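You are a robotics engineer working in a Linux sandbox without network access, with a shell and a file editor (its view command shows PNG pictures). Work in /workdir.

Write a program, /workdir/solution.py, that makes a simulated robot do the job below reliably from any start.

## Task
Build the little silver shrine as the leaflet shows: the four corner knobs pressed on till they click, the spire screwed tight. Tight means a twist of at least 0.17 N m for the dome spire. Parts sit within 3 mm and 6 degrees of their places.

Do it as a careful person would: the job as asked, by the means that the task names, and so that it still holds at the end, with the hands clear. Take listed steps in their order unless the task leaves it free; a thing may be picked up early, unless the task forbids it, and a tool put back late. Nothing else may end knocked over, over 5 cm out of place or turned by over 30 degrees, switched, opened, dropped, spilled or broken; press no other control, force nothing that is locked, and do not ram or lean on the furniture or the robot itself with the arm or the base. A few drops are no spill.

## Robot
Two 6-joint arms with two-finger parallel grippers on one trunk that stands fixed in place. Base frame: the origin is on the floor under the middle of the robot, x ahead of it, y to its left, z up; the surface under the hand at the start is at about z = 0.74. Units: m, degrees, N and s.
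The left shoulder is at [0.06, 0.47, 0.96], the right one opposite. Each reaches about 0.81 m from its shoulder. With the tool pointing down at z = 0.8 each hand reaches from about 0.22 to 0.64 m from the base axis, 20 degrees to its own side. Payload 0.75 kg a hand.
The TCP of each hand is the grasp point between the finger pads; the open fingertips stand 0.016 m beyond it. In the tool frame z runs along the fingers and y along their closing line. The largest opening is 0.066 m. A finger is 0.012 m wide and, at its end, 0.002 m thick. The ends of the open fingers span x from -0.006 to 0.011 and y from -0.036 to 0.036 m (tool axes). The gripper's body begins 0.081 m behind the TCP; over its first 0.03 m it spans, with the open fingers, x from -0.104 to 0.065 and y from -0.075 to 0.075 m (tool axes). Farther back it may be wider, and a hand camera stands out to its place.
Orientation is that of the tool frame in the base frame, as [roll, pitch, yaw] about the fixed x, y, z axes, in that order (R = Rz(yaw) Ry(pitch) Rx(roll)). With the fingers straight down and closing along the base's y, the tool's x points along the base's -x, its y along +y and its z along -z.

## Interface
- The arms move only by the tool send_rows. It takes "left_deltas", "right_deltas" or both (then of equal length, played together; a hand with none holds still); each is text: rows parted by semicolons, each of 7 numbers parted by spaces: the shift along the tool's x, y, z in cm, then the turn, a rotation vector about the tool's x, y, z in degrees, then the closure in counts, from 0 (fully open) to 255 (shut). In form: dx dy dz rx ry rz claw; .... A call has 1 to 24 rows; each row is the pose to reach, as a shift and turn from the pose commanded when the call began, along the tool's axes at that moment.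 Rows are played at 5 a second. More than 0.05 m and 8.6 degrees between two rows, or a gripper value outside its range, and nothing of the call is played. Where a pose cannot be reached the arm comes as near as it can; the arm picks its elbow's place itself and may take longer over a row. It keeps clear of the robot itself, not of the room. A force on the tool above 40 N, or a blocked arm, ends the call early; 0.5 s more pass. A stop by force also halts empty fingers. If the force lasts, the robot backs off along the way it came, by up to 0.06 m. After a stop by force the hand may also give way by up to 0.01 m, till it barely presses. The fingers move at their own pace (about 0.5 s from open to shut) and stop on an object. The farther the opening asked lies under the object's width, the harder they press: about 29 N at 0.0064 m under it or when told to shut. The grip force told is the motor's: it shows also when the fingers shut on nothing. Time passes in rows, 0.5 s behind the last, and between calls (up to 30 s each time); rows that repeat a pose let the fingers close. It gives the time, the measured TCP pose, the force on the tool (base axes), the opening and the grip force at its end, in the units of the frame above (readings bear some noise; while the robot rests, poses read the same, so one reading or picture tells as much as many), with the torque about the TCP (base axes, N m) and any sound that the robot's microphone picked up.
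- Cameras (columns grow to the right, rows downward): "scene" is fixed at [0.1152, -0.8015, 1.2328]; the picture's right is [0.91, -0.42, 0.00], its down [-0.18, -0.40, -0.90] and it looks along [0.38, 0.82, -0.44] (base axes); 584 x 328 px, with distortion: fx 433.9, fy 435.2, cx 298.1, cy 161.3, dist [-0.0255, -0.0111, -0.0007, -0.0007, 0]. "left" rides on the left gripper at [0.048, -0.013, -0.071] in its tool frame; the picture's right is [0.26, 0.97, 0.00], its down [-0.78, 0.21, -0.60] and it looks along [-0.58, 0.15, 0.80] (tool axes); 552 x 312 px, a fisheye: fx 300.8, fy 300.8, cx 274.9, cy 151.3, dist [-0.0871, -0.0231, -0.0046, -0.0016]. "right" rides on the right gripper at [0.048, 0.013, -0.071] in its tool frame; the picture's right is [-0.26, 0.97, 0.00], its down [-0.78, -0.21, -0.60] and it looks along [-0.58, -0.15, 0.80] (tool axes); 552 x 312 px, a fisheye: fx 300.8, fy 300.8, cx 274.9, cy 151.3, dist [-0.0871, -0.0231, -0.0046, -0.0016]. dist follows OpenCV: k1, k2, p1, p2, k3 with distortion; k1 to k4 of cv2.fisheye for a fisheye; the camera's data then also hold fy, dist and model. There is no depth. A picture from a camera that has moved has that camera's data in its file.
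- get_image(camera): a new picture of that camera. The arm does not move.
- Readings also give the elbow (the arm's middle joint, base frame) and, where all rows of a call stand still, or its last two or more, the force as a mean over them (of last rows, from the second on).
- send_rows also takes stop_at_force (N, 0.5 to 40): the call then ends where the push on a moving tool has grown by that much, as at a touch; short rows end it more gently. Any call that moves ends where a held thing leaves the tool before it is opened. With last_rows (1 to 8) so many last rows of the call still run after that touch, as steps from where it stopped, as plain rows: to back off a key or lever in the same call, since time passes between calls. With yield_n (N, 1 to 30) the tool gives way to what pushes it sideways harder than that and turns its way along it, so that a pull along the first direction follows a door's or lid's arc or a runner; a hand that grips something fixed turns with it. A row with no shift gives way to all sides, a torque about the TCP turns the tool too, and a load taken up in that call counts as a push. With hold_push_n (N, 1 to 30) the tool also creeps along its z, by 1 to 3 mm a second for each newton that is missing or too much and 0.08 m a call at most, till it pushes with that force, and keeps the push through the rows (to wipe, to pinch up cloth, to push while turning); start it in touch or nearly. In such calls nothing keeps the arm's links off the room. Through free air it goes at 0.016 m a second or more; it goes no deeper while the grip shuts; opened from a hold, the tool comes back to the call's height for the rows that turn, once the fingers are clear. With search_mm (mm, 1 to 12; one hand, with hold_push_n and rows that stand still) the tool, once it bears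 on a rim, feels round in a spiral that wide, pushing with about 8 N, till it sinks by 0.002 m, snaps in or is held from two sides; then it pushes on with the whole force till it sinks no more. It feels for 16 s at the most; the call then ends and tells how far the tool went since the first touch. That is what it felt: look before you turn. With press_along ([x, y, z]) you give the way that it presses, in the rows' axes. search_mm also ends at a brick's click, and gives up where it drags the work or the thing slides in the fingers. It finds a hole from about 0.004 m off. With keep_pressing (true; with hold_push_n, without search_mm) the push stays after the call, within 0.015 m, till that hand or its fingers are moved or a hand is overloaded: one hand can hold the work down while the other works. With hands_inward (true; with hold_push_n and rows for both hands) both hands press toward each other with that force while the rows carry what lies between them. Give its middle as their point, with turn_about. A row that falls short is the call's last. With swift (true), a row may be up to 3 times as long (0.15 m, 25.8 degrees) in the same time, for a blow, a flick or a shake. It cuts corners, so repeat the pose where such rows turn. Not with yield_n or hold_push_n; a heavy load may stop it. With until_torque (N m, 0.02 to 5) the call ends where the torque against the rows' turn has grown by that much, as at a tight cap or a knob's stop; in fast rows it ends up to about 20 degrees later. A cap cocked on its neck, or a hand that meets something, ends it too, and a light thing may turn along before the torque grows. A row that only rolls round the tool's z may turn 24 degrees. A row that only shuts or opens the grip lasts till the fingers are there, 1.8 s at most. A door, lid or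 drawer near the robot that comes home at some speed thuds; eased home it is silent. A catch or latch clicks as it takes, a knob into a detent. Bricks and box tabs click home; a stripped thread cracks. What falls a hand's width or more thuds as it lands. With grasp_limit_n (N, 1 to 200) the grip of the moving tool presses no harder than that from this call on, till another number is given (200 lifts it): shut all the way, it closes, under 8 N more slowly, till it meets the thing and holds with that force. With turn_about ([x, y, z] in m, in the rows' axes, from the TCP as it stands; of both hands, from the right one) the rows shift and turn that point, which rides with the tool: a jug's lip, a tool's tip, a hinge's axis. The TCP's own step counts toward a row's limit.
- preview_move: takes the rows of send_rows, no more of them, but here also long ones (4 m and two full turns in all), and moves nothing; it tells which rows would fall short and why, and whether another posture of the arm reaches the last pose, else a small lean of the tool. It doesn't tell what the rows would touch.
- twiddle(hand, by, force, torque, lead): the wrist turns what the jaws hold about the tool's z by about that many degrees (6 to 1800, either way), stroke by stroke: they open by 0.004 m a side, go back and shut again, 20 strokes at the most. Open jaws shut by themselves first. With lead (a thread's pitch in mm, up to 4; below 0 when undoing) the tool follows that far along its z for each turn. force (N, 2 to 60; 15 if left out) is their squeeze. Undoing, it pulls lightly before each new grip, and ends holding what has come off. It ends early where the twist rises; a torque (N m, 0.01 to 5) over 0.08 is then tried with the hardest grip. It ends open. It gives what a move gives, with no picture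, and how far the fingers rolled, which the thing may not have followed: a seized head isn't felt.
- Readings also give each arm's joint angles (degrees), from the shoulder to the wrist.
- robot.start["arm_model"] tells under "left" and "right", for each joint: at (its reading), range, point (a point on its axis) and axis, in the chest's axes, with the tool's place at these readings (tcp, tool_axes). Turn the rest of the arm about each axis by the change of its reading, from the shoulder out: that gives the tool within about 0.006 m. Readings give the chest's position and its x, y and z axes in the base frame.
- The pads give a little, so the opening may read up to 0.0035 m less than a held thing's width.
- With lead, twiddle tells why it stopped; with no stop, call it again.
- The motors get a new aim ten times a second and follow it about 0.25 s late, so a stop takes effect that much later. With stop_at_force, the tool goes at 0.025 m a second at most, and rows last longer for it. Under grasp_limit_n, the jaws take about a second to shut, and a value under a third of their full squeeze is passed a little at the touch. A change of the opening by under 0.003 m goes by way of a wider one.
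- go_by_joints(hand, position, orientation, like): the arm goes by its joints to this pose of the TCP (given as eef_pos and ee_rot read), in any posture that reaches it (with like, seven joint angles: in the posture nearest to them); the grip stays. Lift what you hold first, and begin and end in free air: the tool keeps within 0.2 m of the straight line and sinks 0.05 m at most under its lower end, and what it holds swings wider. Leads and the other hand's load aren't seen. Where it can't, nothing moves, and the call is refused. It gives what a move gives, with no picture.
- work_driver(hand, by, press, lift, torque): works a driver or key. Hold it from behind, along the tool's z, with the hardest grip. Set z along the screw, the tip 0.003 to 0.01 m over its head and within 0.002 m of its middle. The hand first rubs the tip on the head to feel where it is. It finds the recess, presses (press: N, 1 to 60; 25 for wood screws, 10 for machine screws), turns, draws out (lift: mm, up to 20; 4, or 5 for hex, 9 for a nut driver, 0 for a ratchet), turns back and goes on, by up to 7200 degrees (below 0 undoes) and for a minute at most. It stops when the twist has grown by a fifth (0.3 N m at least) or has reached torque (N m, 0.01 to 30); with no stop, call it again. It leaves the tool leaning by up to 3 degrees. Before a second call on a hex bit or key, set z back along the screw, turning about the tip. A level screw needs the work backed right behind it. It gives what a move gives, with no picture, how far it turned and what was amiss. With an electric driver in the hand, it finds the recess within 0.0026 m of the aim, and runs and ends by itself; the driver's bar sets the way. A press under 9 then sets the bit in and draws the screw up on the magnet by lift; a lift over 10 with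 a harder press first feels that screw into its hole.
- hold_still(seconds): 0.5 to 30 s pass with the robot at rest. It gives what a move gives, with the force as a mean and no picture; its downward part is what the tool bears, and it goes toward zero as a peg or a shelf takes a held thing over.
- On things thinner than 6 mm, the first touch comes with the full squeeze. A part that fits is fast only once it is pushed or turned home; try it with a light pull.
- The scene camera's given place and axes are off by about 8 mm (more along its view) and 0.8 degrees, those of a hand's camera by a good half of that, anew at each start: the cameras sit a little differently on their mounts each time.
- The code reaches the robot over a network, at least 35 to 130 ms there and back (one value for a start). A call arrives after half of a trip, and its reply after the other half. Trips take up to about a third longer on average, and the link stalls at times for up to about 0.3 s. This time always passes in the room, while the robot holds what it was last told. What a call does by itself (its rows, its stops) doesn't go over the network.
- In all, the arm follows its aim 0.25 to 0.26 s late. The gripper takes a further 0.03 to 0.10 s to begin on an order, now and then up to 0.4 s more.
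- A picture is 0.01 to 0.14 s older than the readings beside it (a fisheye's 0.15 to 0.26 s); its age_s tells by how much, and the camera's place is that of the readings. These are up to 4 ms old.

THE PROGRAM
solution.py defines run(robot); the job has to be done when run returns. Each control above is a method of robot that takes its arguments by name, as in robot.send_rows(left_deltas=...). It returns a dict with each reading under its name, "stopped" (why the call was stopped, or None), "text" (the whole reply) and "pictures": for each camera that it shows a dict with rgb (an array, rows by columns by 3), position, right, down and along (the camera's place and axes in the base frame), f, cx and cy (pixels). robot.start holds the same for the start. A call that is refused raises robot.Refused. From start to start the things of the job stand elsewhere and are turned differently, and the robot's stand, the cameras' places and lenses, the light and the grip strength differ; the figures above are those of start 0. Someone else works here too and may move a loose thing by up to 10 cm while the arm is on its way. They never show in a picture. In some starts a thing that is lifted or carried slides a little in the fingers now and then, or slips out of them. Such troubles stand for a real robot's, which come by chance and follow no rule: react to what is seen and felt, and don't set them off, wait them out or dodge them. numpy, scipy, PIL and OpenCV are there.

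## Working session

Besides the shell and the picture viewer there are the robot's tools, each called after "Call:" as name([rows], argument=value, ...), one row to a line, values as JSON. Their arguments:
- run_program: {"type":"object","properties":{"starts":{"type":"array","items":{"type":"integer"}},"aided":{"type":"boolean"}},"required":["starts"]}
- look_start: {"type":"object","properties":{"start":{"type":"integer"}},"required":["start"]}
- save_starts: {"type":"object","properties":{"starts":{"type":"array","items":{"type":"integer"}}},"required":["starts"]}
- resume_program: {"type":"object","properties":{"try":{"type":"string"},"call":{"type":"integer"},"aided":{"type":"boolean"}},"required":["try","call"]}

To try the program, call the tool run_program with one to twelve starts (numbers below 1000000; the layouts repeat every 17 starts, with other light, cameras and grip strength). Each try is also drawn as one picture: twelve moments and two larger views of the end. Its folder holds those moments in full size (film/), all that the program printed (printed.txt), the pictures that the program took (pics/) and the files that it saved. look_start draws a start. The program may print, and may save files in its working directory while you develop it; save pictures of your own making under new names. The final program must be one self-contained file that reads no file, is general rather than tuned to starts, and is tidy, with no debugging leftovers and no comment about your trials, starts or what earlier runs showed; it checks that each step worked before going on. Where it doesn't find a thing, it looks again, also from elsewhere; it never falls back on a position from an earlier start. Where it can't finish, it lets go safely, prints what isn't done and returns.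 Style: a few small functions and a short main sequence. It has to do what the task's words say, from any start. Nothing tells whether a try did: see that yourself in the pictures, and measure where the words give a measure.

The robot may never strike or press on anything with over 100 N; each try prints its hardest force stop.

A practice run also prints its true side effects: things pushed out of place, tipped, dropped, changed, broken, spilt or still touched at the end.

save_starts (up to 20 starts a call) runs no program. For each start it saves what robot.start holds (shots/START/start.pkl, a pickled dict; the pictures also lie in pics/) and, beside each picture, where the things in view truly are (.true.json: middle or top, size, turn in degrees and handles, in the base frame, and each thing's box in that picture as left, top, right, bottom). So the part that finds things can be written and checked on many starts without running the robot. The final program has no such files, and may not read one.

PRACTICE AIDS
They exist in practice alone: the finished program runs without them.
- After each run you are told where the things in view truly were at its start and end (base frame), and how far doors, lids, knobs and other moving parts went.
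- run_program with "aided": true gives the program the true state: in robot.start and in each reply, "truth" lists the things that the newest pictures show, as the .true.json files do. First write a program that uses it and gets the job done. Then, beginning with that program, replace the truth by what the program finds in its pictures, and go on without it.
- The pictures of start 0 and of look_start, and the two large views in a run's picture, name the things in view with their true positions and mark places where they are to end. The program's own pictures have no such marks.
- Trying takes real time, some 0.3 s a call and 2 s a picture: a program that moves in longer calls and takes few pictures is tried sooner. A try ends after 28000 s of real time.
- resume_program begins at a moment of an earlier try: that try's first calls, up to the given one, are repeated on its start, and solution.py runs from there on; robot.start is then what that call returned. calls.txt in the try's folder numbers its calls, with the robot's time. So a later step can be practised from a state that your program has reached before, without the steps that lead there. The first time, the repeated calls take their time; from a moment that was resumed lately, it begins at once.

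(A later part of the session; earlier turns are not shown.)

```bash
cd /workdir && cat src/d_arm.py src/e_parts.py src/f_calibration.py
```

```text
# -------------------------------------------------------------------- arms

UPPER_ARM, ELBOW_OFFSET, FOREARM, HAND = 0.3059, 11.31 * DEG, 0.300, 0.1997
JOINT_RANGE = np.array([[-165, -100, 34, -165, 12, -168], [165, 68, 152, 165, 122, 168]]) * DEG
JOINT_STIFFNESS = np.array([200, 200, 200, 40, 40, 40])
SHOULDER, ROLL = np.eye(6)[[1, 5]]
USUAL_OFFSETS = 1.0 * DEG * SHOULDER
FULL_OPENING = 0.0661
STRETCHED = 0.56


class Arm:
    """One arm. Its poses are true ones: the readings put right by the joints' offsets.

    While it holds a part (load), hold is the part's pose in the tool's frame.
    """

    def __init__(self, robot, side):
        self.robot, self.side = robot, side
        self.sign = 1 if side == "right" else -1
        self.shoulder = np.add(robot.start["arm_model"][side]["point"][1], robot.start["chest position"])
        self.offsets = USUAL_OFFSETS
        self.base_error = np.zeros(3)
        self.mount = nominal_mount(self.sign)
        self.sight = unit(np.array([-0.42, -0.11 * self.sign, 0.9]))
        self.claw, self.sounds = 0, ""
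        self.aim = self.load = self.hold = self.grasp = None
        self.note(robot.start)

    def forward(self, q):
        elbow = UPPER_ARM * np.array([np.sin(q[1] + ELBOW_OFFSET), 0, np.cos(q[1] + ELBOW_OFFSET)])
        return (shift(self.shoulder) @ turn(q[0] * Z) @ shift(elbow) @ turn((q[1] + q[2]) * Y)
                @ shift(FOREARM * Z) @ turn(q[3] * Z) @ turn(q[4] * Y) @ turn(q[5] * Z) @ shift(HAND * Z))

    def backward(self, pose):
        x, y, z = (pose[:3, 3] - HAND * pose[:3, 2] - self.shoulder).tolist()
        cosine = (x * x + y * y + z * z - UPPER_ARM ** 2 - FOREARM ** 2) / (2 * UPPER_ARM * FOREARM)
        swing, bend = atan2(y, x), acos(max(-1, min(1, cosine)))
        upper = atan2(hypot(x, y), z) - atan2(FOREARM * sin(bend), UPPER_ARM + FOREARM * cos(bend))
        out, pitch = np.array([cos(swing), sin(swing), 0]), upper + bend
        rest = np.array([cos(pitch) * out - sin(pitch) * Z, [-out[1], out[0], 0], sin(pitch) * out + cos(pitch) * Z]) @ pose[:3, :3]
        return np.array([swing, upper - ELBOW_OFFSET, bend + ELBOW_OFFSET, atan2(rest[1, 2], rest[0, 2]),
                         acos(max(-1, min(1, rest[2, 2]))), atan2(rest[2, 1], -rest[2, 0])])

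    def true_pose(self, q):
        return shift(self.base_error) @ self.forward(q + self.offsets)

    def joints_for(self, pose):
        return self.backward(shift(-self.base_error) @ pose) - self.offsets

    @property
    def tool(self):
        return self.true_pose(self.q)

    def jacobian(self, q, point=0 * Z):
        """How a point of the tool moves with each joint."""
        places = np.array([apply(self.true_pose(q + 1e-4 * step), point) for step in np.eye(7, 6)])
        return (places[:6] - places[6]).T / 1e-4

    def room(self, pose):
        """How far the nearest joint is from its limit at this pose; below zero, it is out of reach."""
        q = self.joints_for(pose)
        return min((q - JOINT_RANGE[0]).min(), (JOINT_RANGE[1] - q).min())

    def within_reach(self, pose):
        """The pose drawn toward the shoulder, or from it, as far as the arm needs."""
        inward = unit((self.shoulder - pose[:3, 3]) * [1, 1, 0])
        steps = sorted(np.arange(-0.1, 0.2, 0.005), key=abs)
        return max((shift(inward * step) @ pose for step in steps), key=lambda drawn: min(self.room(drawn), 0))

    def distance(self, points):
        return length(points[..., :2] - self.shoulder[:2])

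    def bearing(self, point):
        """The compass direction from the shoulder to a point."""
        return np.arctan2(point[1] - self.shoulder[1], point[0] - self.shoulder[0])

    def viewing(self, point, orientation, distance):
        """The tool's pose from which the point shows at that distance, just above the fingertips."""
        return shift(point) @ orientation @ shift(-self.mount[:3, 3] - distance * self.sight)

    def bands(self, q):
        """How far each joint sags past its aim, and how far friction lets it rest on either side of that."""
        lever = -self.jacobian(q)[2]
        shoulder = 0.35 + 3.4 * lever[1] - 1.9 * lever[2]
        return (np.array([0, shoulder, 0.38, 2.3 * lever[3], 2.3 * lever[4], 0]) * DEG,
                np.array([0.1, 0.82 * shoulder, 0.38, 0.15, 0.2, 0.15]) * DEG)

    def note(self, reply):
        pose = shift(reply[self.side + "_eef_pos"])
        pose[:3, :3] = Rotation.from_euler("xyz", reply[self.side + "_ee_rot"], degrees=True).as_matrix()
        self.q = self.backward(pose)
        self.angles, self.opening = reply[self.side + "_joint angles"], reply[self.side + "_gripper_width"]
        self.twist = reply[self.side + "_wrist_torque"][2]
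        self.sounds += f" {reply.get('heard') or ''}"
        if self.load:
            self.load.pose = self.tool @ self.hold
        return reply

    def take_aim(self):
        """Gives the motors an absolute aim, as rows count from one that slowly drifts and that a stop leaves unknown."""
        aim = self.leaning(0) if self.aim is None else self.aim
        pose = self.forward(aim)
        angles = Rotation.from_matrix(pose[:3, :3]).as_euler("xyz", degrees=True)
        self.note(self.robot.go_by_joints(hand=self.side, position=pose[:3, 3].tolist(), orientation=angles.tolist(),
                                          like=list(self.angles)))
        self.aim = aim

    def send(self, aims, **options):
        """Plays motor aims as rows, and tells why the call was stopped, if it was."""
        if self.aim is None:
            self.take_aim()
        origin = inverse(self.forward(self.aim))
        steps = [origin @ self.forward(q) for q in aims]
        rows = [" ".join(f"{value:.4f}" for value in (*step[:3, 3] * 100, *turn_of(step) / DEG)) for step in steps]
        text = ";".join(f"{row} {self.claw}" for row in rows)
        reply = self.note(self.robot.send_rows(**{self.side + "_deltas": text}, **options))
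        stopped = reply["stopped"] or ("out of reach" if "out of reach" in reply["text"] else None)
        self.aim = None if stopped else aims[-1]
        return stopped

    def play(self, aims):
        for first in range(0, len(aims), 24):
            stopped = self.send(aims[first:first + 24])
            if stopped:
                raise Trouble(f"the {self.side} arm was stopped: {stopped}")

    def steer(self, path):
        """Motor aims for a path of joint angles, beyond them by what sag and friction hold back.

        A joint that is to rest is aimed at the middle of its friction, where it does not creep.
        """
        if self.aim is None:
            self.take_aim()
        aims, lag = [], self.q - self.aim
        for before, q in zip([self.q] + path, path):
            way, (sag, friction) = np.sign(q - before), self.bands(q)
            needed = sag - way * friction
            short = (way * (lag - needed) > 0) | (abs(q - self.q) > 1.5 * DEG)
            lag = np.where(abs(q - before) < 0.02 * DEG, sag, np.where(short, needed, lag))
            aims.append(q - lag)
        return aims

    def follow(self, path, settle=True):
        """Moves through joint angles; the shoulder is weak when the arm is stretched, and rises slowly then."""
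        aims = self.steer(path)
        rows = [self.aim]
        for aim in aims:
            start, end = self.forward(rows[-1]), self.forward(aim)
            step, stretched = step_to(start, end), self.distance(start[:3, 3]) > STRETCHED
            pieces = max(length(step[:3]) / 0.046, length(step[3:]) / (8 * DEG), stretched * (rows[-1] - aim)[1] / (1.2 * DEG))
            rows += list(np.linspace(rows[-1], aim, int(pieces) + 2)[1:])
        self.play(rows[1:] + rows[-1:] + [rows[-1], path[-1] - self.bands(path[-1])[0]] * settle)

    def through(self, poses):
        """Joint angles, a row apart, that lead from pose to pose."""
        path = [self.q]
        for q in map(self.joints_for, poses):
            tools = [self.forward(angles) for angles in np.linspace(path[-1], q, 9)]
            steps = np.array([step_to(a, b) for a, b in zip(tools, tools[1:])])
            count = 8 * max(length(steps[:, :3]).max() / 0.04, length(steps[:, 3:]).max() / (7.5 * DEG))
            path += list(np.linspace(path[-1], q, int(count + 0.99) + 1)[1:])
        return path[1:] or [q]

    def slide(self, *goals, pace=0.008):
        """Goes from pose to pose on straight lines, by pace a row."""
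        path = []
        for start, goal in zip((self.tool,) + goals, goals):
            step = step_to(start, goal)
            count = int(max(length(step[:3]) / pace, length(step[3:]) / (6 * DEG))) + 1
            path += [self.joints_for(nudge(start, step * k / count)) for k in range(1, count + 1)]
        self.follow(path)

    def line_up(self, point, place):
        """Trims the swing and the elbow till the shoulder alone can lower a point of the tool onto a place."""
        for _ in range(5):
            change = np.linalg.solve(self.jacobian(self.q, point)[:, :3], place - apply(self.tool, point))
            change = np.clip(change, -0.8 * DEG, 0.8 * DEG) * (abs(change) > np.array([0.05, np.inf, 0.11]) * DEG)
            if not change.any():
                return
            self.follow([self.q + np.r_[change, 0, 0, 0]], settle=False)

    def descend(self, path, point, give):
        """Lowers a point of the tool through joint angles, one by one, till it stays behind by more than give."""
        for q, aim in zip(path, self.steer(path)):
            self.play([aim, aim])
            if apply(self.tool, point)[2] > apply(self.true_pose(q), point)[2] + give:
                return

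    def dip(self, point, height):
        """Lowers a point of the tool to a height by the shoulder alone, so that a touch moves no other joint."""
        drop = apply(self.tool, point)[2] - height
        if drop > 0.5 * MM:
            angles = np.linspace(0, drop / -self.jacobian(self.q, point)[2, 1], int(drop / (3.5 * MM)) + 2)[1:]
            self.descend([self.q + angle * SHOULDER for angle in angles], point, 3.5 * MM)

    def feel_down(self, drop):
        """Lowers the tool straight, in short steps, till something holds it back."""
        steps = np.linspace(0, drop, int(drop / (3.5 * MM)) + 2)[1:]
        self.descend([self.joints_for(raised(self.tool, -step)) for step in steps], 0 * Z, 2.3 * MM)

    def heave(self, point, rise):
        """Raises a point of the tool by the elbow and the wrist, while the shoulder only holds."""
        def miss(change):
            tool = self.true_pose(self.q + np.insert(change, 1, 0))
            return np.r_[(apply(tool, point) - apply(goal, point)) / (0.1 * MM), turn_of(tool @ inverse(goal)) / DEG]

        goal = raised(self.tool, rise)
        change = np.insert(least_squares(miss, np.zeros(5)).x, 1, -0.2 * DEG)
        self.follow(list(np.linspace(self.q, self.q + change, 7)[1:]))

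    def leaning(self, force, point=0 * Z, q=None):
        """The aim at which a point of the tool presses down with about this force, and no joint is driven aside."""
        q = self.q if q is None else q
        sag, friction = self.bands(q)
        return q - sag - force * self.jacobian(q, point)[2] / JOINT_STIFFNESS + (force > 0) * friction * SHOULDER

    def lean(self, force, point=0 * Z, q=None):
        aim = self.leaning(force, point, q)
        self.play(list(np.linspace(aim if self.aim is None else self.aim, aim, 4)[1:]) + [aim])

    def preset(self, opening):
        """Sets the opening that the fingers take during the next move."""
        self.claw = int(np.clip(round(255 * (1 - opening / FULL_OPENING)), 0, 255))

    def set_opening(self, opening):
        if self.aim is None:
            self.take_aim()
        self.preset(opening)
        self.play([self.aim] * 3)

    def look(self):
        return Picture(self.robot.get_image(camera=self.side)["pictures"][self.side], self)


# ------------------------------------------------------------------- parts
# Each part's frame stands on the middle of its foot. The plinth's steps are at its -y side.

class Kind:
    """A kind of part (mm and degrees).

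    places: where it goes on the plinth (x, y, z, yaw), and depth: how far it goes in or over there.
    waist: the height of its bulk. grip: the pads' height on it and its width there.
    lean: how far the hand may lean while fitting it. lying: the tilt at which it lies when tipped over.
    """

    def __init__(self, name, shape, places=(), depth=0, waist=0, grip=(0, 0), lean=31, lying=0, round=True, holder=None):
        self.name, self.shape, self.round, self.holder = name, shape, round, holder
        self.places = [shift(np.array(place[:3]) * MM) @ turn(place[3] * DEG * Z) for place in places]
        self.depth, self.waist, self.grip_height, self.width = np.array([depth, waist, *grip]) * MM
        self.lean, self.lying = lean * DEG, lying * DEG
        self.low, self.high = shape.points.min(0), shape.points.max(0)
        self.flat = self.high[1] < 3 * MM
        self.showing = shape.solids[1:] if holder else shape.solids


def slot_holder(half):
    marks = [rectangle(half + 0.8, 2.45, 13), rectangle(half + 7, 8.5, 13)]
    return Kind("slot holder", Shape("wood", [block(half + 7, 8.5, 0, 13)], marks), round=False)


CORNERS = [(x, y) for y in (37, -37) for x in (-47, 47)]
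RING_HOLDER = Kind("ring holder", Shape("wood", [lathe((13, 0), (13, 13))], [ring(6, 13), ring(13, 13)]))

PLINTH = Kind("plinth", Shape(
    "silver",
    [block(70, 60, 0, 7), block(60, 50, 7, 21), block(66, 56, 21, 24.5), block(21.9, 14, 0, 9.3, y=-64),
     block(21.9, 8.4, 9.3, 17.5, y=-58.4), lathe((2.85, 24.5), (2.85, 33.8), y=-4), block(23.3, 5, 24.5, 38, y=40)]
    + [block(5.1, 16.3, 24.5, 38, x=x) for x in (-50, 50)]
    + [lathe((10.3, 24.5), (10.3, 38), x=x, y=y) for x, y in CORNERS],
    [rectangle(20.8, 2.45, 38, y=40)] + [rectangle(2.45, 13.8, 38, x=x) for x in (-50, 50)]
    + [ring(6, 38, x, y) for x, y in CORNERS], spacing=2.5, creases=True),
    [(0, 0, 0, 0)], waist=15, round=False)

CENTRE_PIN = Kind("centre pin", Shape("silver", [lathe((2.85, 0), (2.85, 9.3))]), [(0, -4, 24.5, 0)], grip=(8.5, 7.5))

SEAT = Kind("lotus seat", Shape(
    "gold", [lathe((20.6, 0), (20.6, 3.5), (17.5, 6)), lathe((17.5, 6), (21.2, 15), (21.2, 17.9), (17.4, 19.2))],
    [ring(17.4, 19.2)], spacing=2),
    [(0, -4, 24.5, 0)], depth=9.3, waist=10, grip=(12, 41.5), lean=43)

PANEL = Kind("arched panel", Shape(
    "gold", [plate(1.8, (20, 0), (20, 13)), plate(1.8, (29, 13), (29, 53.7), (22.3, 71.7), (0, 87))], spacing=2),
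    [(0, 40, 25, 0)], depth=13, waist=35, grip=(52, 3.6), lean=54, round=False, holder=slot_holder(20))

RAILING = Kind("side railing", Shape(
    "gold", [plate(1.7, (13, 0), (13, 13)), plate(1.7, (22, 13), (22, 36), (0, 45.3))]),
    [(x, 0, 25, 90) for x in (-50, 50)], depth=13, waist=25, grip=(27, 3.4), lean=54, round=False, holder=slot_holder(13))

PILLAR = Kind("pillar", Shape(
    "silver", [lathe((5.1, 0), (5.1, 13)), lathe((9.7, 13), (9.7, 15.1), (7.4, 17.1)), lathe((7.4, 15), (7.4, 90.4)),
               lathe((7.4, 90.4), (9.9, 94.5), (9.9, 99)), lathe((3, 99), (3, 111.2), (1.2, 114.1))], [ring(9.9, 99)]),
    [(x, y, 25, 0) for x, y in CORNERS], depth=13, waist=60, grip=(76, 15.5), holder=RING_HOLDER)

ROOF = Kind("roof", Shape(
    "silver", [block(66.4, 56.3, 0, 4.6), lathe((25.3, 4.6), (25.3, 20)), lathe((2.9, 20), (2.9, 69))],
    [ring(4.1, 4.6, x, y) for x, y in CORNERS] + [ring(25.3, 20)], spacing=2.5),
    [(0, 0, 124, 0)], depth=15, waist=4, grip=(14.5, 51), round=False)

BEADS = np.array([[x, y, 5] for x in np.linspace(-63.8, 63.8, 31) for y in np.linspace(-53.8, 53.8, 26)
                  if abs(x) > 63 or abs(y) > 53]) * MM

KNOB = Kind("corner knob", Shape(
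    "gold", [lathe((8.1, 0), (8.1, 11.2), (4.7, 15.1)), lathe((4.7, 15.1), (6.2, 18.5), (1.1, 27))], spacing=1),
    [(x, y, 129, 0) for x, y in CORNERS], depth=10, waist=9, grip=(11, 16), lean=24, lying=86)

DOME = Kind("dome", Shape(
    "silver", [lathe((24.5, 0), (28.7, 6.3), (28.4, 17.7), (21.6, 27), (11.8, 35)), lathe((11.8, 35), (11.3, 38.1))],
    [ring(11.3, 38.1), ring(3.6, 38.1)], spacing=2),
    [(0, 0, 144, 0)], depth=49, waist=14, grip=(11, 57))

SPIRE = Kind("spire", Shape(
    "gold", [lathe((12.8, 0), (12.8, 12.9), (6.6, 14.9)), lathe((6.6, 14.9), (10.9, 24.5), (1, 50.1))]),
    [(0, 0, 186, 0)], depth=7, waist=14, grip=(10, 25), lying=98)

LEAFLET = [SEAT, PANEL, RAILING, PILLAR, ROOF, KNOB, DOME, SPIRE]
LARGEST_FIRST = [PLINTH, ROOF, PILLAR, DOME, PANEL, SEAT, RAILING, SPIRE, KNOB]


class Part:
    """One part where it is believed to be. Once it is built in, place is its pose on the plinth."""

    def __init__(self, kind, pose, place=None):
        self.kind, self.pose, self.place = kind, pose, place

    @property
    def at(self):
        return self.pose[:3, 3]

    @property
    def middle(self):
        return apply(self.pose, self.kind.waist * Z)

    @property
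    def lying(self):
        return self.pose[2, 2] < 0.5

    def cloud(self):
        return apply(self.pose, self.kind.shape.cloud)

    def gap(self, point):
        return self.kind.shape.gap(apply(inverse(self.pose), point[None]))[0]


# ------------------------------------------------------------- calibration

def find_mount(arm, pictures):
    """Finds the camera's place on the hand from the outline of the open fingers."""
    fingers = Shape("dark", [finger_corners(FULL_OPENING, side, FINGER[:2]) / MM for side in (-1, 1)], spacing=1)
    fingers.weight[fingers.points[:, 2] < -0.030] = 0
    mean = Picture(dict(pictures[0].data, rgb=np.mean([picture.rgb for picture in pictures], 0)), arm)
    mean.free[:] = 1
    nominal = nominal_mount(arm.sign)
    fits = [Fit(mean, fingers, shift(depth * MM * nominal[:3, 2]), slack(6, 6, 6, 0.4, 0.4, 0.4), reach=30,
                camera=nominal, spreads=(6, 4, 3, 2, 1.5, 1.2), masked=False) for depth in (-6, 0, 6)]
    arm.mount = inverse(max(fits, key=lambda fit: fit.score).pose) @ nominal


def find_offsets(arms, sightings, guess):
    """Finds the joints' offsets, and the plinth's pose, from sightings of it: pictures, each with a fit."""
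    seen = [(picture, inverse(picture.pose) @ fit.pose) for picture, fit in sightings]
    scale = np.r_[50 * MM, 50 * MM, MM, 0.3 * DEG, 0.3 * DEG, 0.3,
                  np.tile([0.7 * DEG] * 3 + [2 * DEG] * 3 + [2 * MM, 2 * MM, 5 * MM], len(arms))]
    noise = np.array([MM, MM, 1.5 * MM, 0.6 * DEG, 0.6 * DEG, 0.4 * DEG])

    def adopt(scaled):
        for arm, values in zip(arms, (scaled * scale)[6:].reshape(-1, 9)):
            arm.offsets, arm.base_error = USUAL_OFFSETS + values[:6], values[6:]
        return nudge(guess, (scaled * scale)[:6])

    def misses(scaled):
        plinth = adopt(scaled)
        errors = [step_to(inverse(picture.pose) @ plinth, pose) / noise / max(1, length(pose[:3, 3]) / 0.22) ** 2
                  for picture, pose in seen]
        return np.r_[np.ravel(errors), scaled]

    return adopt(least_squares(misses, np.zeros(len(scale)), loss="soft_l1", max_nfev=25).x)
```

```bash
cd /workdir && cat src/g_bench.py src/h_planning.py
```

```text
# ------------------------------------------------------------------- bench

HAND_BODY = Shape("dark", [block(30, 75, -115, -81), block(52, 26, -150, -100, x=-52), block(15, 28, -100, -62, x=51),
                           block(38, 38, -235, -115)], spacing=40)
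HAND_FINGER = Shape("dark", [finger_corners(0, 1, pair) / MM for pair in (FINGER[:2], FINGER[1:])]
                    + [block(30, 19, -81, -62, y=24)], spacing=40)
HAND_CORNERS, FINGER_CORNERS = np.vstack(HAND_BODY.solids), np.vstack(HAND_FINGER.solids)
EASEL_SLOPE, BOARD_RIM = 0.5, 0.012
ROBOT_EDGE, ROBOT_MARGIN, TRUNK = np.array([0.15, 0.83]), 0.03, (0.085, 0.25)


class Bench:
    """What is known of the work place: the arms, the parts, their holders, the board and the easel behind it."""

    def __init__(self, robot):
        self.arms = [Arm(robot, "right"), Arm(robot, "left")]
        self.unparked = list(self.arms)
        self.parts, self.holders = [], []
        self.surveys, self.leeway, self.tight = -1, 0, False
        self.board = np.array([[0.2, -0.6], [0.7, 0.3]])
        self.easel, self.easel_ends = np.array([0, 0.6]), np.array([-0.6, 0.3])

    @property
    def plinth(self):
        return self.built(PLINTH)[0]

    @property
    def top(self):
        """The part of the shrine that the next ones are fitted to."""
        return (self.built(ROOF) + [self.plinth])[0]

    @property
    def builder(self):
        return min(self.arms, key=lambda arm: arm.distance(self.plinth.at))

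    def other_arm(self, arm):
        return self.arms[1 - self.arms.index(arm)]

    def built(self, kind=None):
        return [part for part in self.parts if part.place is not None and kind in (None, part.kind)]

    def loose(self, kind=None):
        return [part for part in self.parts if part.place is None and kind in (None, part.kind)]

    def open_places(self, kind):
        """The places that still wait for a part of this kind, the farthest first."""
        places = [place for place in kind.places if all(length(part.place[:3, 3] - place[:3, 3]) > 0.01
                                                        for part in self.built(kind))]
        return sorted(places, key=lambda place: -self.builder.distance((self.plinth.pose @ place)[:3, 3]))

    def clicked(self):
        """How many knobs have been heard to snap on, and not to pop off again."""
        return sum(arm.sounds.count("snap") - arm.sounds.count("pop") for arm in self.arms)

    def update(self, part, pose):
        """Takes a new pose for a part; the parts of the shrine move as one."""
        part.pose = pose
        for other in self.built() if part.place is not None else ():
            other.pose = pose @ inverse(part.place) @ other.place

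    def on_board(self, points, margin=0.0):
        return ((points[..., :2] > self.board[0] - margin) & (points[..., :2] < self.board[1] + margin)).all(-1)

    def ground(self, points, margin=0.0):
        return np.where(self.on_board(points, margin), TRAY_TOP, TABLE_TOP)

    def dropped(self, kind, pose):
        """The pose at the height at which the part rests."""
        cloud = apply(pose, kind.shape.cloud)
        return shift((self.ground(cloud, -2 * MM) - cloud[:, 2]).max() * Z) @ pose

    def obstacles(self, parts):
        (x0, y0), (x1, y1) = self.board
        corners = np.array([[x0, y0, TRAY_TOP], [x1, y0, TRAY_TOP], [x1, y1, TRAY_TOP], [x0, y1, TRAY_TOP]])
        rim = [np.linspace(a, b, 150) for a, b in zip(corners, np.roll(corners, 1, 0))]
        feet = np.c_[np.polyval(self.easel, self.easel_ends), self.easel_ends, [TRAY_TOP] * 2]
        sides = [np.linspace(foot, foot + 0.3 * (EASEL_SLOPE * X + Z), 40) for foot in feet]
        return np.vstack(rim + sides + [part.cloud() for part in parts + self.holders])

    def others(self, part):
        return self.obstacles([other for other in self.parts if other is not part])

    def screens(self, part):
        """The parts that may hide some of this one."""
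        return [(other.kind.shape, other.pose) for other in self.parts + self.holders
                if other is not part and length((other.at - part.at)[:2]) < 0.14]

    def gaps(self, tool, opening, points, level=0.0):
        """How far the hand keeps from the points, the easel and the robot, and how far above the ground it stays."""
        finger = FINGER_CORNERS + opening / 2 * Y
        corners = apply(tool, np.vstack([finger, finger * [1, -1, 1], HAND_CORNERS]))
        local = apply(inverse(tool), points[points[:, 2] > corners[:, 2].min() - 0.025])
        folded = np.c_[local[:, 0], abs(local[:, 1]) - opening / 2, local[:, 2]]
        body, fingers = local[local[:, 2] < -0.035], folded[(abs(local[:, 0]) < 0.055) & (folded[:, 1] < 0.07)]
        x, y, z = corners.T
        easel = np.max([np.polyval(self.easel, y) + EASEL_SLOPE * (z - TRAY_TOP) - x,
                        self.easel_ends[0] - y, y - self.easel_ends[1]], 0) - 0.005
        robot = np.minimum(length(np.maximum(corners[:, [0, 2]] - ROBOT_EDGE, 0)) - ROBOT_MARGIN,
                           np.maximum(x - TRUNK[0], abs(y) - TRUNK[1]))
        floor = np.maximum(self.ground(corners, 3 * MM), level)
        aside = (y < self.board[0, 1] - 0.02) | (y > self.board[1, 1] + 0.02)
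        unknown = aside & (x > 0.44) & (length(corners[:, :2] - tool[:2, 3]) > 0.07)
        return (np.r_[HAND_BODY.gap(body), HAND_FINGER.gap(fingers), easel, robot],
                (z - np.where(unknown, TABLE_TOP + 0.09, floor)).min())


# ---------------------------------------------------------------- planning

SPINS = [turn(k * 15 * DEG * Z) for k in range(24)]
LEANS = [0] + [sign * lean * DEG for lean in (8, 16, 24, 31, 37, 43, 48, 54, 62, 76, 90) for sign in (1, -1)]
SKEWS = [0] + [sign * skew * DEG for skew in (3, 6, 10, 14, 18, 22, 26) for sign in (1, -1)]
PAD_X = 2.5 * MM
HOVER = 0.045
END_ON = 0.8
STROKE = 88 * DEG
TIGHT, WRIST_FRICTION = 0.17, 0.04
RELAY_COST = 12
FARTHEST_PLINTH = 0.525

Move = namedtuple("Move", "cost arm part grasp goal")
Goal = namedtuple("Goal", "pose cost base", defaults=(0, None))
NO_MOVE = Move(np.inf, None, None, None, None)


class Grasp:
    """A way to hold a part: the tool's pose in the part's frame, and the point between the pads in the tool's.

    For more reach the fingers may come at a plate askew (entry); it lies flat between them once it is lifted.
    """

    def __init__(self, kind, tool, pads, skew=0.0, cost=0.0):
        self.kind, self.tool, self.pads, self.skew, self.cost = kind, tool, pads, skew, cost
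        self.point = apply(tool, pads)
        self.entry = tool @ shift(pads) @ turn(skew * X) @ shift(-pads)
        self.wide, self.ajar = (min(kind.width + extra, FULL_OPENING) for extra in (16 * MM, 8 * MM))

    def spun(self, spin):
        return Grasp(self.kind, spin @ self.tool, self.pads, self.skew)

    def fits(self, opening):
        """Whether shut fingers at this opening have the part between them."""
        return max(1.2 * MM, self.kind.width - 5 * MM) < opening < self.kind.width + 2 * MM + 0.025 * abs(self.skew)


def grasps(kind, most_lean):
    """The grasps of a kind, the plainest first, apart from their spin about the part's axis."""
    for skew in SKEWS if kind.flat else [0]:
        for lean in (lean for lean in LEANS if abs(lean) <= min(most_lean, 54 * DEG if kind.flat else np.pi)):
            point = (kind.grip_height * Z + 12 * MM * np.sin(lean) * kind.flat * X
                     - 4 * MM * np.sin(lean) ** 2 * bool(kind.lying) * Z)
            for depth in (13.5,) if kind is KNOB and abs(lean) <= kind.lean else (10, 13.5):
                pads = np.array([PAD_X, 0, depth * MM])
                yield Grasp(kind, shift(point) @ turn((np.pi + lean) * Y) @ shift(-pads), pads, skew,
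                            (lean / (16 * DEG)) ** 2 + 2 * abs(skew) / DEG + 2 * (depth > 10))


def pose_cost(bench, arm, tool, opening, points, rise, level=0.0, strain=1):
    """How awkward it is to come down to this pose from so high, with that strain on a stretched arm; may be infinite."""
    if tool[2, 2] > -0.55:
        return np.inf
    room = min(arm.room(tool), arm.room(raised(tool, rise)), arm.room(backed(tool, 0.025)))
    if room < 0:
        return np.inf
    gaps, height = bench.gaps(tool, opening, points, level)
    if min(gaps.min() - 2 * MM, height - 0.5 * MM) < -bench.leeway:
        return np.inf
    crowding = 3 * np.log1p((np.clip(1 - gaps / (12 * MM), 0, 1) ** 2).sum())
    q = arm.joints_for(tool)
    return (crowding + max(0, 3 - height / MM) + max(0, 2 - room / (5 * DEG)) ** 2 + (q[5] / 3) ** 2
            + strain * (max(0, 60 * DEG - q[2]) / (8 * DEG)) ** 2 + (np.arccos(min(1, -tool[2, 2])) / (25 * DEG)) ** 2)


def put_costs(bench, arm, grasp, goal, points):
    """The cost of setting the part down at the goal, for each spin of the grasp; a base should be in view."""
    kind, costs = grasp.kind, np.full(24, np.inf)
    level = apply(goal.pose, kind.shape.cloud)[:, 2].min()
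    toward = (goal.base.at - goal.pose[:3, 3]) * [1, 1, 0] / 0.06 if goal.base else 0 * Z
    for spin in range(0, 24, 12 if kind.flat else 1):
        tool = goal.pose @ SPINS[spin] @ grasp.tool
        rise = kind.depth + 0.014 if goal.base else 0.025
        costs[spin] = pose_cost(bench, arm, tool, grasp.ajar, points, rise, level) + 2 * (length(toward) + toward @ tool[:3, 0])
    return costs


def plan_move(bench, arm, part, goals, points, most_lean=np.pi):
    """The cheapest way for the arm to take the part to one of the goals; a lying part must not be seen end on."""
    best = NO_MOVE
    for grasp in grasps(part.kind, most_lean):
        if grasp.cost + min(goal.cost for goal in goals) >= best.cost:
            continue
        pick = np.full(24, np.inf)
        for spin in range(0, 24, 12 if part.kind.flat else 1):
            tool = part.pose @ SPINS[spin] @ grasp.entry
            if not (part.lying and abs(part.pose[:3, 2] @ tool[:3, :3] @ arm.sight) > END_ON):
                pick[spin] = grasp.cost + pose_cost(bench, arm, tool, grasp.wide, points, 0.025,
                                                    strain=8 if part.kind is ROOF else 1)
        for goal in goals:
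            if goal.cost + pick.min() < best.cost:
                put = put_costs(bench, arm, grasp, goal, points)
                total = goal.cost + pick + (put.min() if part.kind.round else np.minimum(put, np.roll(put, 12)))
                if total.min() < best.cost:
                    best = Move(total.min(), arm, part, grasp.spun(SPINS[total.argmin()]), goal)
    return best


def surroundings(bench, part):
    """The obstacles that there will be when this part's turn comes."""
    earlier = LEAFLET[:LEAFLET.index(part.kind)]
    shrine = [Part(kind, bench.plinth.pose @ place) for kind in earlier for place in kind.places]
    return bench.obstacles(shrine + [other for other in bench.parts if other is not part and other.kind not in earlier])


def plan_fitting(bench, part, points):
    """The cheapest way to take the part straight to a place on the shrine."""
    places = bench.open_places(part.kind)[:1 if part.kind.round else None]
    goals = [Goal(bench.plinth.pose @ place, 0, bench.top) for place in places]
    return plan_move(bench, bench.builder, part, goals, points, part.kind.lean)


def effort(bench, part, points):
    """A measure of what it would take to get the part from where it is onto the shrine."""
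    far = 2000 * max(0, bench.builder.distance(part.at) - 0.45)
    if not part.lying:
        return min(plan_fitting(bench, part, points).cost, 100 + far)
    upright = Goal(bench.dropped(part.kind, shift(part.at)))
    return 1000 + min(5 * plan_move(bench, bench.builder, part, [upright], points).cost, 400 + far)


def free_spots(bench, part, orientations):
    """Some poses on the board with room for the part, which suit the building arm alone or both arms."""
    kind, points = part.kind, bench.others(part)
    tree = cKDTree(points[points[:, 2] > TRAY_TOP + MM, :2])
    margin = min(kind.high[0], 0.03) + 0.015
    xs, ys = (np.arange(low + margin, high - margin, 0.01) for low, high in bench.board.T)
    spots = np.array([[x, y, TRAY_TOP] for x in xs for y in ys])
    free = np.array([tree.query(spots[:, None, :2] + apply(turned, kind.shape.cloud[::3])[:, :2])[0].min(1)
                     for turned in orientations])
    free[:, tree.query(spots[:, :2])[0] < kind.high[1]] = 0
    near_shrine = np.maximum(0, 0.15 + kind.high[0] - length((spots - bench.plinth.at)[:, :2]))
    costs = (np.where(free > 6 * MM, np.maximum(0, 0.05 - free) / 0.015, np.inf) + near_shrine / 0.02
             + np.maximum(0, 0.31 - spots[:, 0]) / 0.02 + (np.maximum(0, bench.builder.distance(spots) - 0.53) / 0.03) ** 2)
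    helper = bench.other_arm(bench.builder)
    for reach in (np.inf, 0.66, 0.57):
        left = costs + (np.maximum(0, helper.distance(spots) - reach) / 0.015) ** 2
        for _ in range(3):
            turned, spot = np.unravel_index(left.argmin(), left.shape)
            if left.min() < np.inf:
                yield bench.dropped(kind, shift(spots[spot]) @ orientations[turned])
            left[turned, length(spots - spots[spot]) < 0.04] = np.inf


def resting_places(bench, part):
    """Where a part might be set down for a new grip: in an empty holder, or on the board."""
    kind = part.kind
    if kind.holder:
        return [Goal(holder.pose, 0, holder) for holder in bench.holders if holder.kind is kind.holder
                and all(length(other.at - holder.at) > 0.012 for other in bench.loose(kind))]
    poses = list(free_spots(bench, part, SPINS[:1] if kind.round else SPINS[:12:2]))
    if part.lying:
        poses += [bench.dropped(kind, pose @ spin @ turn(kind.lying * Y)) for pose in poses[::4] for spin in SPINS[::3]]
    return [Goal(pose) for pose in poses]


def plan_relay(bench, part):
    """A move that leaves the part handier than it is now, if one is worth while."""
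    later, now = surroundings(bench, part), bench.others(part)
    limit = effort(bench, part, later) - RELAY_COST
    if limit < 3:
        return None
    goals = [goal._replace(cost=effort(bench, Part(part.kind, goal.pose), later)) for goal in resting_places(bench, part)]
    goals = sorted((goal for goal in goals if goal.cost < limit), key=lambda goal: goal.cost)
    best = min((plan_move(bench, arm, part, goals, now) for arm in bench.arms if goals),
               key=lambda move: move.cost, default=NO_MOVE)
    return best if best.cost < limit else None


def clearing_move(bench, kind):
    """Before the shrine grows higher, a move that takes off a part which it would hem in."""
    if kind not in (PILLAR, ROOF) or bench.built(kind):
        return None
    near = [part for part in bench.loose()
            if part.kind is not kind and length((part.at - bench.plinth.at)[:2]) < 0.14 + part.kind.high[0]]
    return next(filter(None, (plan_relay(bench, part) for part in near)), None)


def fitting_move(bench, kind):
    """A move that fits a part of this kind, or that makes one handier."""
    fittings = [plan_fitting(bench, part, bench.others(part)) for part in bench.loose(kind)]
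    fittings = sorted((move for move in fittings if move.cost < np.inf), key=lambda move: move.cost)
    if fittings:
        fitting = fittings[-1 if kind.flat else 0]
        return plan_relay(bench, fitting.part) or fitting
    return next(filter(None, (plan_relay(bench, part) for part in bench.loose(kind))), None)


def next_move(bench, kind):
    """What to do next toward fitting a part of this kind; if need be, the hand may pass closer to other things."""
    for leeway in (0, 1.5 * MM, 3 * MM):
        bench.leeway = leeway
        move = clearing_move(bench, kind) or fitting_move(bench, kind)
        if move:
            return move
    raise Trouble(f"no {kind.name} was found within reach")


def plan_drag(bench, pin):
    """A move by its centre pin that draws the plinth toward the building arm, clear of everything else."""
    arm, plinth = bench.builder, bench.plinth
    points = bench.others(plinth)
    tree, cloud, goals = cKDTree(points[:, :2]), plinth.cloud()[:, :2], []
    for angle in arm.bearing(plinth.at) + np.arange(-60, 61, 15) * DEG:
        for distance in np.arange(0.01, 0.11, 0.01):
            step = -distance * np.array([np.cos(angle), np.sin(angle), 0])
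            free = tree.query(cloud + step[:2])[0].min()
            if free < min(6 * MM, tree.query(cloud)[0].min()):
                break
            far = max(0, arm.distance(plinth.at + step) - FARTHEST_PLINTH + 0.04)
            goals.append(Goal(shift(step) @ pin.pose, far / (4 * MM) + distance / 0.02 + max(0, 0.04 - free) / (4 * MM)))
    goals = sorted(goals, key=lambda goal: goal.cost)[:4]
    return plan_move(bench, arm, pin, goals, bench.others(None), CENTRE_PIN.lean) if goals else NO_MOVE


def plan_way(bench, arm, goal):
    """Joint angles that lead to a pose, over everything on the bench."""
    points, load = bench.others(arm.load), arm.load

    def clearance(tool):
        gaps, height = bench.gaps(tool, arm.opening, points)
        if load:
            local = apply(inverse(tool @ arm.hold), points)
            gaps = np.r_[gaps, np.maximum(load.kind.low - local, local - load.kind.high).max(1).min()]
        return min(gaps.min(), height)

    def leg(end, height, share):
        rise = max(0, height - end[2, 3])
        return [arm.within_reach(righted(raised(end, rise * part), 1 - part * (1 - share)))
                for part in np.linspace(0, 1, int(rise / 0.04) + 2)[1:]]

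    ends = arm.tool, goal
    margins = [min(0.7 * clearance(end), clearance(end) - 3 * MM) for end in ends]
    hang = max(0.02, apply(arm.hold, load.kind.shape.cloud)[:, 2].max()) if load else 0.02
    lowest = 0.835 + hang if length(goal[:2, 3] - arm.tool[:2, 3]) > 0.04 else 0
    for allowance, share in ((0, 1), (0, 0.5), (0, 0), (5 * MM, 1), (5 * MM, 0)):
        for height in (lowest, *np.arange(max(lowest, 0.85) + 0.03, 1.13, 0.03)):
            stops = leg(ends[0], height, share) + leg(goal, height, share)[::-1]
            way = arm.through(stops + [goal])
            tools = (arm.true_pose(q) for a, b in zip([arm.q] + way, way) for q in ((a + b) / 2, b))
            if min(map(arm.room, stops)) > -2 * DEG and all(
                    clearance(tool) + allowance > min(0.02, *(margin + 0.2 * length(tool[:2, 3] - end[:2, 3])
                                                              for margin, end in zip(margins, ends))) for tool in tools):
                return way
    raise Trouble(f"the {arm.side} arm has no clear way")
```

```bash
cd /workdir && cat src/i_recognition.py src/j_survey.py
```

```text
# ------------------------------------------------------------- recognition
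# Pictures are laid flat on the board's plane. There a part shows as the shadow that it would cast from the camera.

CELL = 1.5 * MM
MAP_CORNER = np.array([0.16, -0.66, TRAY_TOP])
MAP = MAP_CORNER + CELL * np.stack(np.meshgrid(np.arange(420), np.arange(680), 0), -1)[:, :, 0]


class Overhead:
    """A picture laid flat: how much each cell counts, and what it is made of."""

    def __init__(self, picture):
        camera = picture.pose
        sight = apply(inverse(camera), MAP)
        pixels = picture.project(sight)
        self.picture, self.eye = picture, camera[:3, 3]
        self.weight = sample(picture.free, pixels) * (sight[..., 2] > 0.35 * length(sight))
        self.weight *= np.minimum(1, 0.33 / length(sight)).astype(np.float32) ** 3
        self.made_of = {name: sample(picture.made_of[name], pixels).astype(np.uint8) for name in ("gold", "silver", "felt")}

    def cells(self, points):
        scale = (self.eye[2] - TRAY_TOP) / np.maximum(self.eye[2] - points[..., 2:], 0.05)
        return (self.eye + (points - self.eye) * scale - MAP_CORNER)[..., :2] / CELL

    def weight_at(self, point):
        return cut(self.weight, self.cells(point).astype(int) - 10, (21, 21)).mean()

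    def raised(self, layer, height):
        """A layer as it lies on a plane at that height."""
        origin, across = self.cells(MAP[[0, 0], [0, 1]] + (height - TRAY_TOP) * Z)
        scale = across[0] - origin[0]
        return cv2.warpAffine(layer, np.c_[scale * np.eye(2), origin], layer.shape[::-1], flags=cv2.WARP_INVERSE_MAP | 1)

    def shadow(self, solids, pose, margin=4):
        """The cells that the solids cover, as a small picture, and where its corner lies."""
        outlines = [self.cells(apply(pose, points)) for points in solids]
        low, high = np.vstack(outlines).min(0).astype(int) - margin, np.vstack(outlines).max(0).astype(int) + margin
        covered = np.zeros((high - low + 2)[::-1], np.uint8)
        for outline in outlines:
            cv2.fillConvexPoly(covered, cv2.convexHull((16 * (outline - low)).astype(np.int32)), 1, shift=4)
        return covered, low

    def support(self, kind, pose, reach):
        """For each sideways step of a part, how well its shadow is filled and left bare around; and what that counts."""
        covered, low = self.shadow(kind.showing, pose)
        border = cv2.dilate(covered, np.ones((7, 7), np.uint8)) - covered
        pattern = (covered / covered.sum() - border / border.sum()).astype(np.float32)
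        material, weight = (cut(layer, low - reach, np.add(pattern.shape, 2 * reach))
                            for layer in (self.made_of[kind.shape.colour], self.weight))
        return (cv2.matchTemplate((material / np.float32(127.5) - 1) * weight, pattern, cv2.TM_CCORR),
                (abs(pattern) * weight[reach:-reach, reach:-reach]).sum())

    def explain(self, part):
        """Takes a known part's shadow out of the evidence."""
        covered, low = self.shadow(part.kind.shape.solids, part.pose)
        self.weight *= 1 - cut(cv2.dilate(covered, np.ones((3, 3), np.uint8)), -low, self.weight.shape)


def cut(image, corner, shape):
    """A piece of an image, with zeros where it reaches beyond."""
    return cv2.warpAffine(image, np.c_[np.eye(2), -corner], (int(shape[1]), int(shape[0])), flags=cv2.INTER_NEAREST)


def mosaic(views, material, height):
    """The share of the views that show the material, for each cell of a plane at that height."""
    weight = sum(view.raised(view.weight, height) for view in views)
    return sum(view.raised(view.made_of[material] * view.weight, height) for view in views) / 255 / (weight + 0.15)


def blobs(views, kind, count):
    """The places with most of the kind's material in a patch of its size."""
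    radius = kind.high[0] / CELL
    share = mosaic(views, kind.shape.colour, TRAY_TOP + kind.waist)
    patches = cv2.GaussianBlur(share, (0, 0), radius * 0.6) - cv2.GaussianBlur(share, (0, 0), radius * 1.2)
    peaks = (patches >= cv2.dilate(patches, np.ones((int(radius) * 2 + 1,) * 2))) & (patches > 0.03)
    return MAP[peaks][np.argsort(-patches[peaks])[:count]]


def rests(bench, kind, place):
    """The ways in which a part may rest with its middle over a place: upright, lying or tipped off the board."""
    yaws = [0] if kind.round else np.arange(0, 360 if kind is PLINTH else 180, 7.5) * DEG
    tilts = [np.eye(4)]
    if kind.lying:
        tilts += [turn(yaw * Z) @ turn(kind.lying * Y) for yaw in np.arange(0, 360, 20) * DEG]
    elif kind in (SEAT, DOME, ROOF):
        beyond = np.r_[place[:2] - bench.board[1], bench.board[0] - place[:2]]
        tilts += [turn(tilt * DEG * (Y, -X, -Y, X)[beyond.argmax()]) for tilt in ((7,) if kind is ROOF else (15, 25, 35))
                  if -6 * MM < beyond.max() < 1.2 * kind.high[0]]
    for tilt in tilts:
        for yaw in yaws:
            yield bench.dropped(kind, shift(place) @ tilt @ turn(yaw * Z) @ shift(-kind.waist * Z))


def best_rest(views, bench, kind, place, reach, apart=False):
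    """The best (score, pose) for a part near a place; with apart, each view may be off by itself."""
    views = [view for view in views if view.weight_at(place) > 0.1]
    reach, best = int(reach / CELL), (0, None)
    for pose in rests(bench, kind, place) if views else ():
        scores, counts = zip(*(view.support(kind, pose, reach) for view in views))
        total = sum(scores)
        score = (sum(each.max() for each in scores) if apart else total.max()) / (sum(counts) + 0.3)
        if score > best[0]:
            row, column = np.unravel_index(total.argmax(), total.shape)
            best = score, shift(CELL * np.array([column - reach, row - reach, 0])) @ pose
    return best


def edges_shown(views, kind, pose):
    """The share of a part's edges that the nearest pictures show."""
    near = sorted(views, key=lambda view: -view.weight_at(apply(pose, kind.waist * Z)))[:6]
    fits = [Fit(view.picture, kind.shape, pose, slack(3, 3, 1, 2, 2, 4), 8) for view in near]
    return sum(fit.score * fit.seen for fit in fits) / (sum(fit.seen for fit in fits) + 0.3)


def recognise(views, bench, kinds):
    """Finds a part for each of the kinds, where the views show one."""
    found = []
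    for kind in (kind for kind in LARGEST_FIRST if kind in kinds):
        rough = [best_rest(views, bench, kind, place, 0.01 + 0.3 * kind.high[0]) for place in blobs(views, kind, 14)]
        fine = [best_rest(views, bench, kind, apply(pose, kind.waist * Z), 0.005) for score, pose in rough if score > 0.27]
        rated = [(score * edges_shown(views, kind, pose), Part(kind, pose)) for score, pose in fine if score > 0.27]
        for score, part in sorted(rated, key=lambda entry: -entry[0]):
            wanted = sum(other.kind is kind for other in found) < kinds.count(kind)
            if wanted and score > 0.16 and all(other.gap(part.middle) > 5 * MM for other in found):
                found.append(part)
                for view in views:
                    view.explain(part)
    return found


def largest_patch(mask):
    _, labels, stats, _ = cv2.connectedComponentsWithStats(cv2.morphologyEx(mask.astype(np.uint8), cv2.MORPH_OPEN, np.ones((5, 5))))
    if len(stats) < 2:
        raise Trouble("the board and the leaflet were not found")
    return labels == 1 + stats[1:, cv2.CC_STAT_AREA].argmax()


def find_furniture(views, bench):
    """Finds the board by its felt, and the foot of the easel by the leaflet behind it."""
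    felt = MAP[largest_patch(mosaic(views, "felt", TRAY_TOP) > 0.7)][:, :2]
    bench.board = np.percentile(felt, [0.3, 99.7], axis=0) + np.array([[-1], [1]]) * BOARD_RIM
    leaflet = largest_patch((mosaic(views, "silver", TRAY_TOP) > 0.6) & (MAP[..., 0] > bench.board[1, 0] + 0.005))
    rows = np.flatnonzero(leaflet.any(1))
    x, y, _ = MAP[rows, leaflet[rows].argmax(1)].T
    middle = slice(len(rows) // 4, -len(rows) // 4)
    bench.easel = np.polyfit(y[middle], x[middle], 1)
    bench.easel_ends = y[x < np.polyval(bench.easel, y) + 0.015][[0, -1]] + [-0.005, 0.005]


# ------------------------------------------------------------------ survey

STATIONS = {"right": [(0.3, -0.4), (0.45, -0.4), (0.42, -0.15)], "left": [(0.45, 0.15), (0.3, 0)]}
STATION_SHIFTS = [(0, 0), (-0.04, 0.07), (0.04, -0.07), (-0.05, -0.08)]


def park(bench, arm):
    if arm in bench.unparked:
        arm.follow(plan_way(bench, arm, shift([0.27, -0.42 * arm.sign, 1.06]) @ pointing_down(0)))
        bench.unparked.remove(arm)


def travel(bench, arm, goal):
    """Takes an arm to a pose, or as near as it reaches; the other arm first goes out of its way."""
    park(bench, bench.other_arm(arm))
    bench.unparked = [arm]
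    arm.follow(plan_way(bench, arm, arm.within_reach(goal)))
    with suppress(arm.robot.Refused):
        arm.take_aim()


def survey(bench, arm):
    """Pictures all round from the arm's stations, which are shifted from one survey to the next."""
    height = max([1.0] + [part.cloud()[:, 2].max() + 0.07 for part in bench.built()])
    pictures = []
    arm.preset(FULL_OPENING)
    for count, station in enumerate(STATIONS[arm.side]):
        place = np.r_[np.add(station, STATION_SHIFTS[bench.surveys % len(STATION_SHIFTS)]), height]
        for yaw in (-100, -35, 35, 100)[::(-1) ** count]:
            travel(bench, arm, shift(place) @ pointing_down(arm.bearing(place) + yaw * DEG))
            pictures.append(arm.look())
    return pictures


def circle(bench, arm, point):
    """Pictures of a point from several sides, with the wrist in several postures."""
    bearing, points = arm.bearing(point), np.vstack([point, bench.others(None)])
    for yaw, lean, toward in ((-70, 20, 0), (0, 25, 0), (50, 10, 40), (130, 20, -30)):
        for distance, more in ((0.2, 0), (0.24, 10), (0.28, 15), (0.32, 25), (0.38, 35), (0.44, 45)):
            turned = pointing_down(bearing + yaw * DEG * arm.sign, min(lean + more, 55) * DEG, bearing + toward * DEG)
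            pose = arm.viewing(point, turned, distance)
            if arm.room(pose) > 0 and pose[2, 3] > 0.92 and bench.gaps(pose, FULL_OPENING, points)[0].min() > 0.01:
                travel(bench, arm, pose)
                yield arm.look()
                break


def sight_plinth(pictures, guesses):
    """The guess, or its half turn, at which the pictures show the plinth best; and the clear sightings there."""
    best = (0.4, None, [])
    for guess in (guess @ spin for guess in guesses for spin in SPINS[::12]):
        fits = [Fit(picture, PLINTH.shape, guess, slack(20, 20, 20, 4, 4, 4), reach=36, spreads=(6, 4, 3, 2, 1.3, 1.1))
                for picture in pictures]
        whole = [(picture, fit) for picture, fit in zip(pictures, fits) if fit.seen > 0.6]
        score = sum(fit.score for _, fit in whole) / (len(whole) + 0.2)
        if score > best[0]:
            best = score, guess, [(picture, fit) for picture, fit in whole if fit.score > 0.42]
    _, guess, sightings = best
    if not sightings:
        raise Trouble("the plinth was not found")
    return nudge(guess, np.median([step_to(guess, fit.pose) for _, fit in sightings], 0) * [1, 1, 0, 0, 0, 1]), sightings


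def find_plinth(bench, pictures):
    views = [Overhead(picture) for picture in pictures]
    find_furniture(views, bench)
    found = [best_rest(views, bench, PLINTH, place, 0.035, apart=True) for place in blobs(views, PLINTH, 12)
             if bench.on_board(place)]
    guesses = [pose for score, pose in sorted(found, key=lambda entry: -entry[0])[:2] if score > 0]
    return sight_plinth(pictures, guesses + [plinth.pose for plinth in bench.built(PLINTH)])[0]


def calibrate(bench):
    """Finds the cameras' mounts, the plinth and the joints' offsets; gives the pictures that this took."""
    pictures, plinth = [], None
    for arm in bench.arms:
        own = survey(bench, arm)
        find_mount(arm, own)
        plinth = find_plinth(bench, own) if plinth is None else plinth
        pictures += [*own, *circle(bench, arm, plinth[:3, 3] + 0.02 * Z)]
    plinth, sightings = sight_plinth(pictures, [plinth])
    bench.parts = [Part(PLINTH, find_offsets(bench.arms, sightings, plinth), PLINTH.places[0])]
    return pictures


def take_stock(bench):
    """Looks over the bench and finds every part that is not built in; for a missing one it looks from elsewhere too."""
    pictures = []
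    for _ in range(2):
        bench.surveys += 1
        if not bench.parts:
            pictures += calibrate(bench)
        else:
            pictures += [picture for arm in bench.arms for picture in survey(bench, arm)]
            if not bench.built(ROOF):
                bench.update(bench.plinth, find_plinth(bench, pictures))
        views = [Overhead(picture) for picture in pictures]
        find_furniture(views, bench)
        for view in views:
            for part in bench.built():
                view.explain(part)
        wanted = [kind for kind in LEAFLET for _ in bench.open_places(kind)]
        bench.parts = bench.built() + recognise(views, bench, wanted)
        bench.holders += [Part(part.kind.holder, part.pose) for part in bench.loose() if part.kind.holder
                          and all(length(part.at - holder.at) > 0.015 for holder in bench.holders)]
        if len(bench.loose()) == len(wanted):
            return
```

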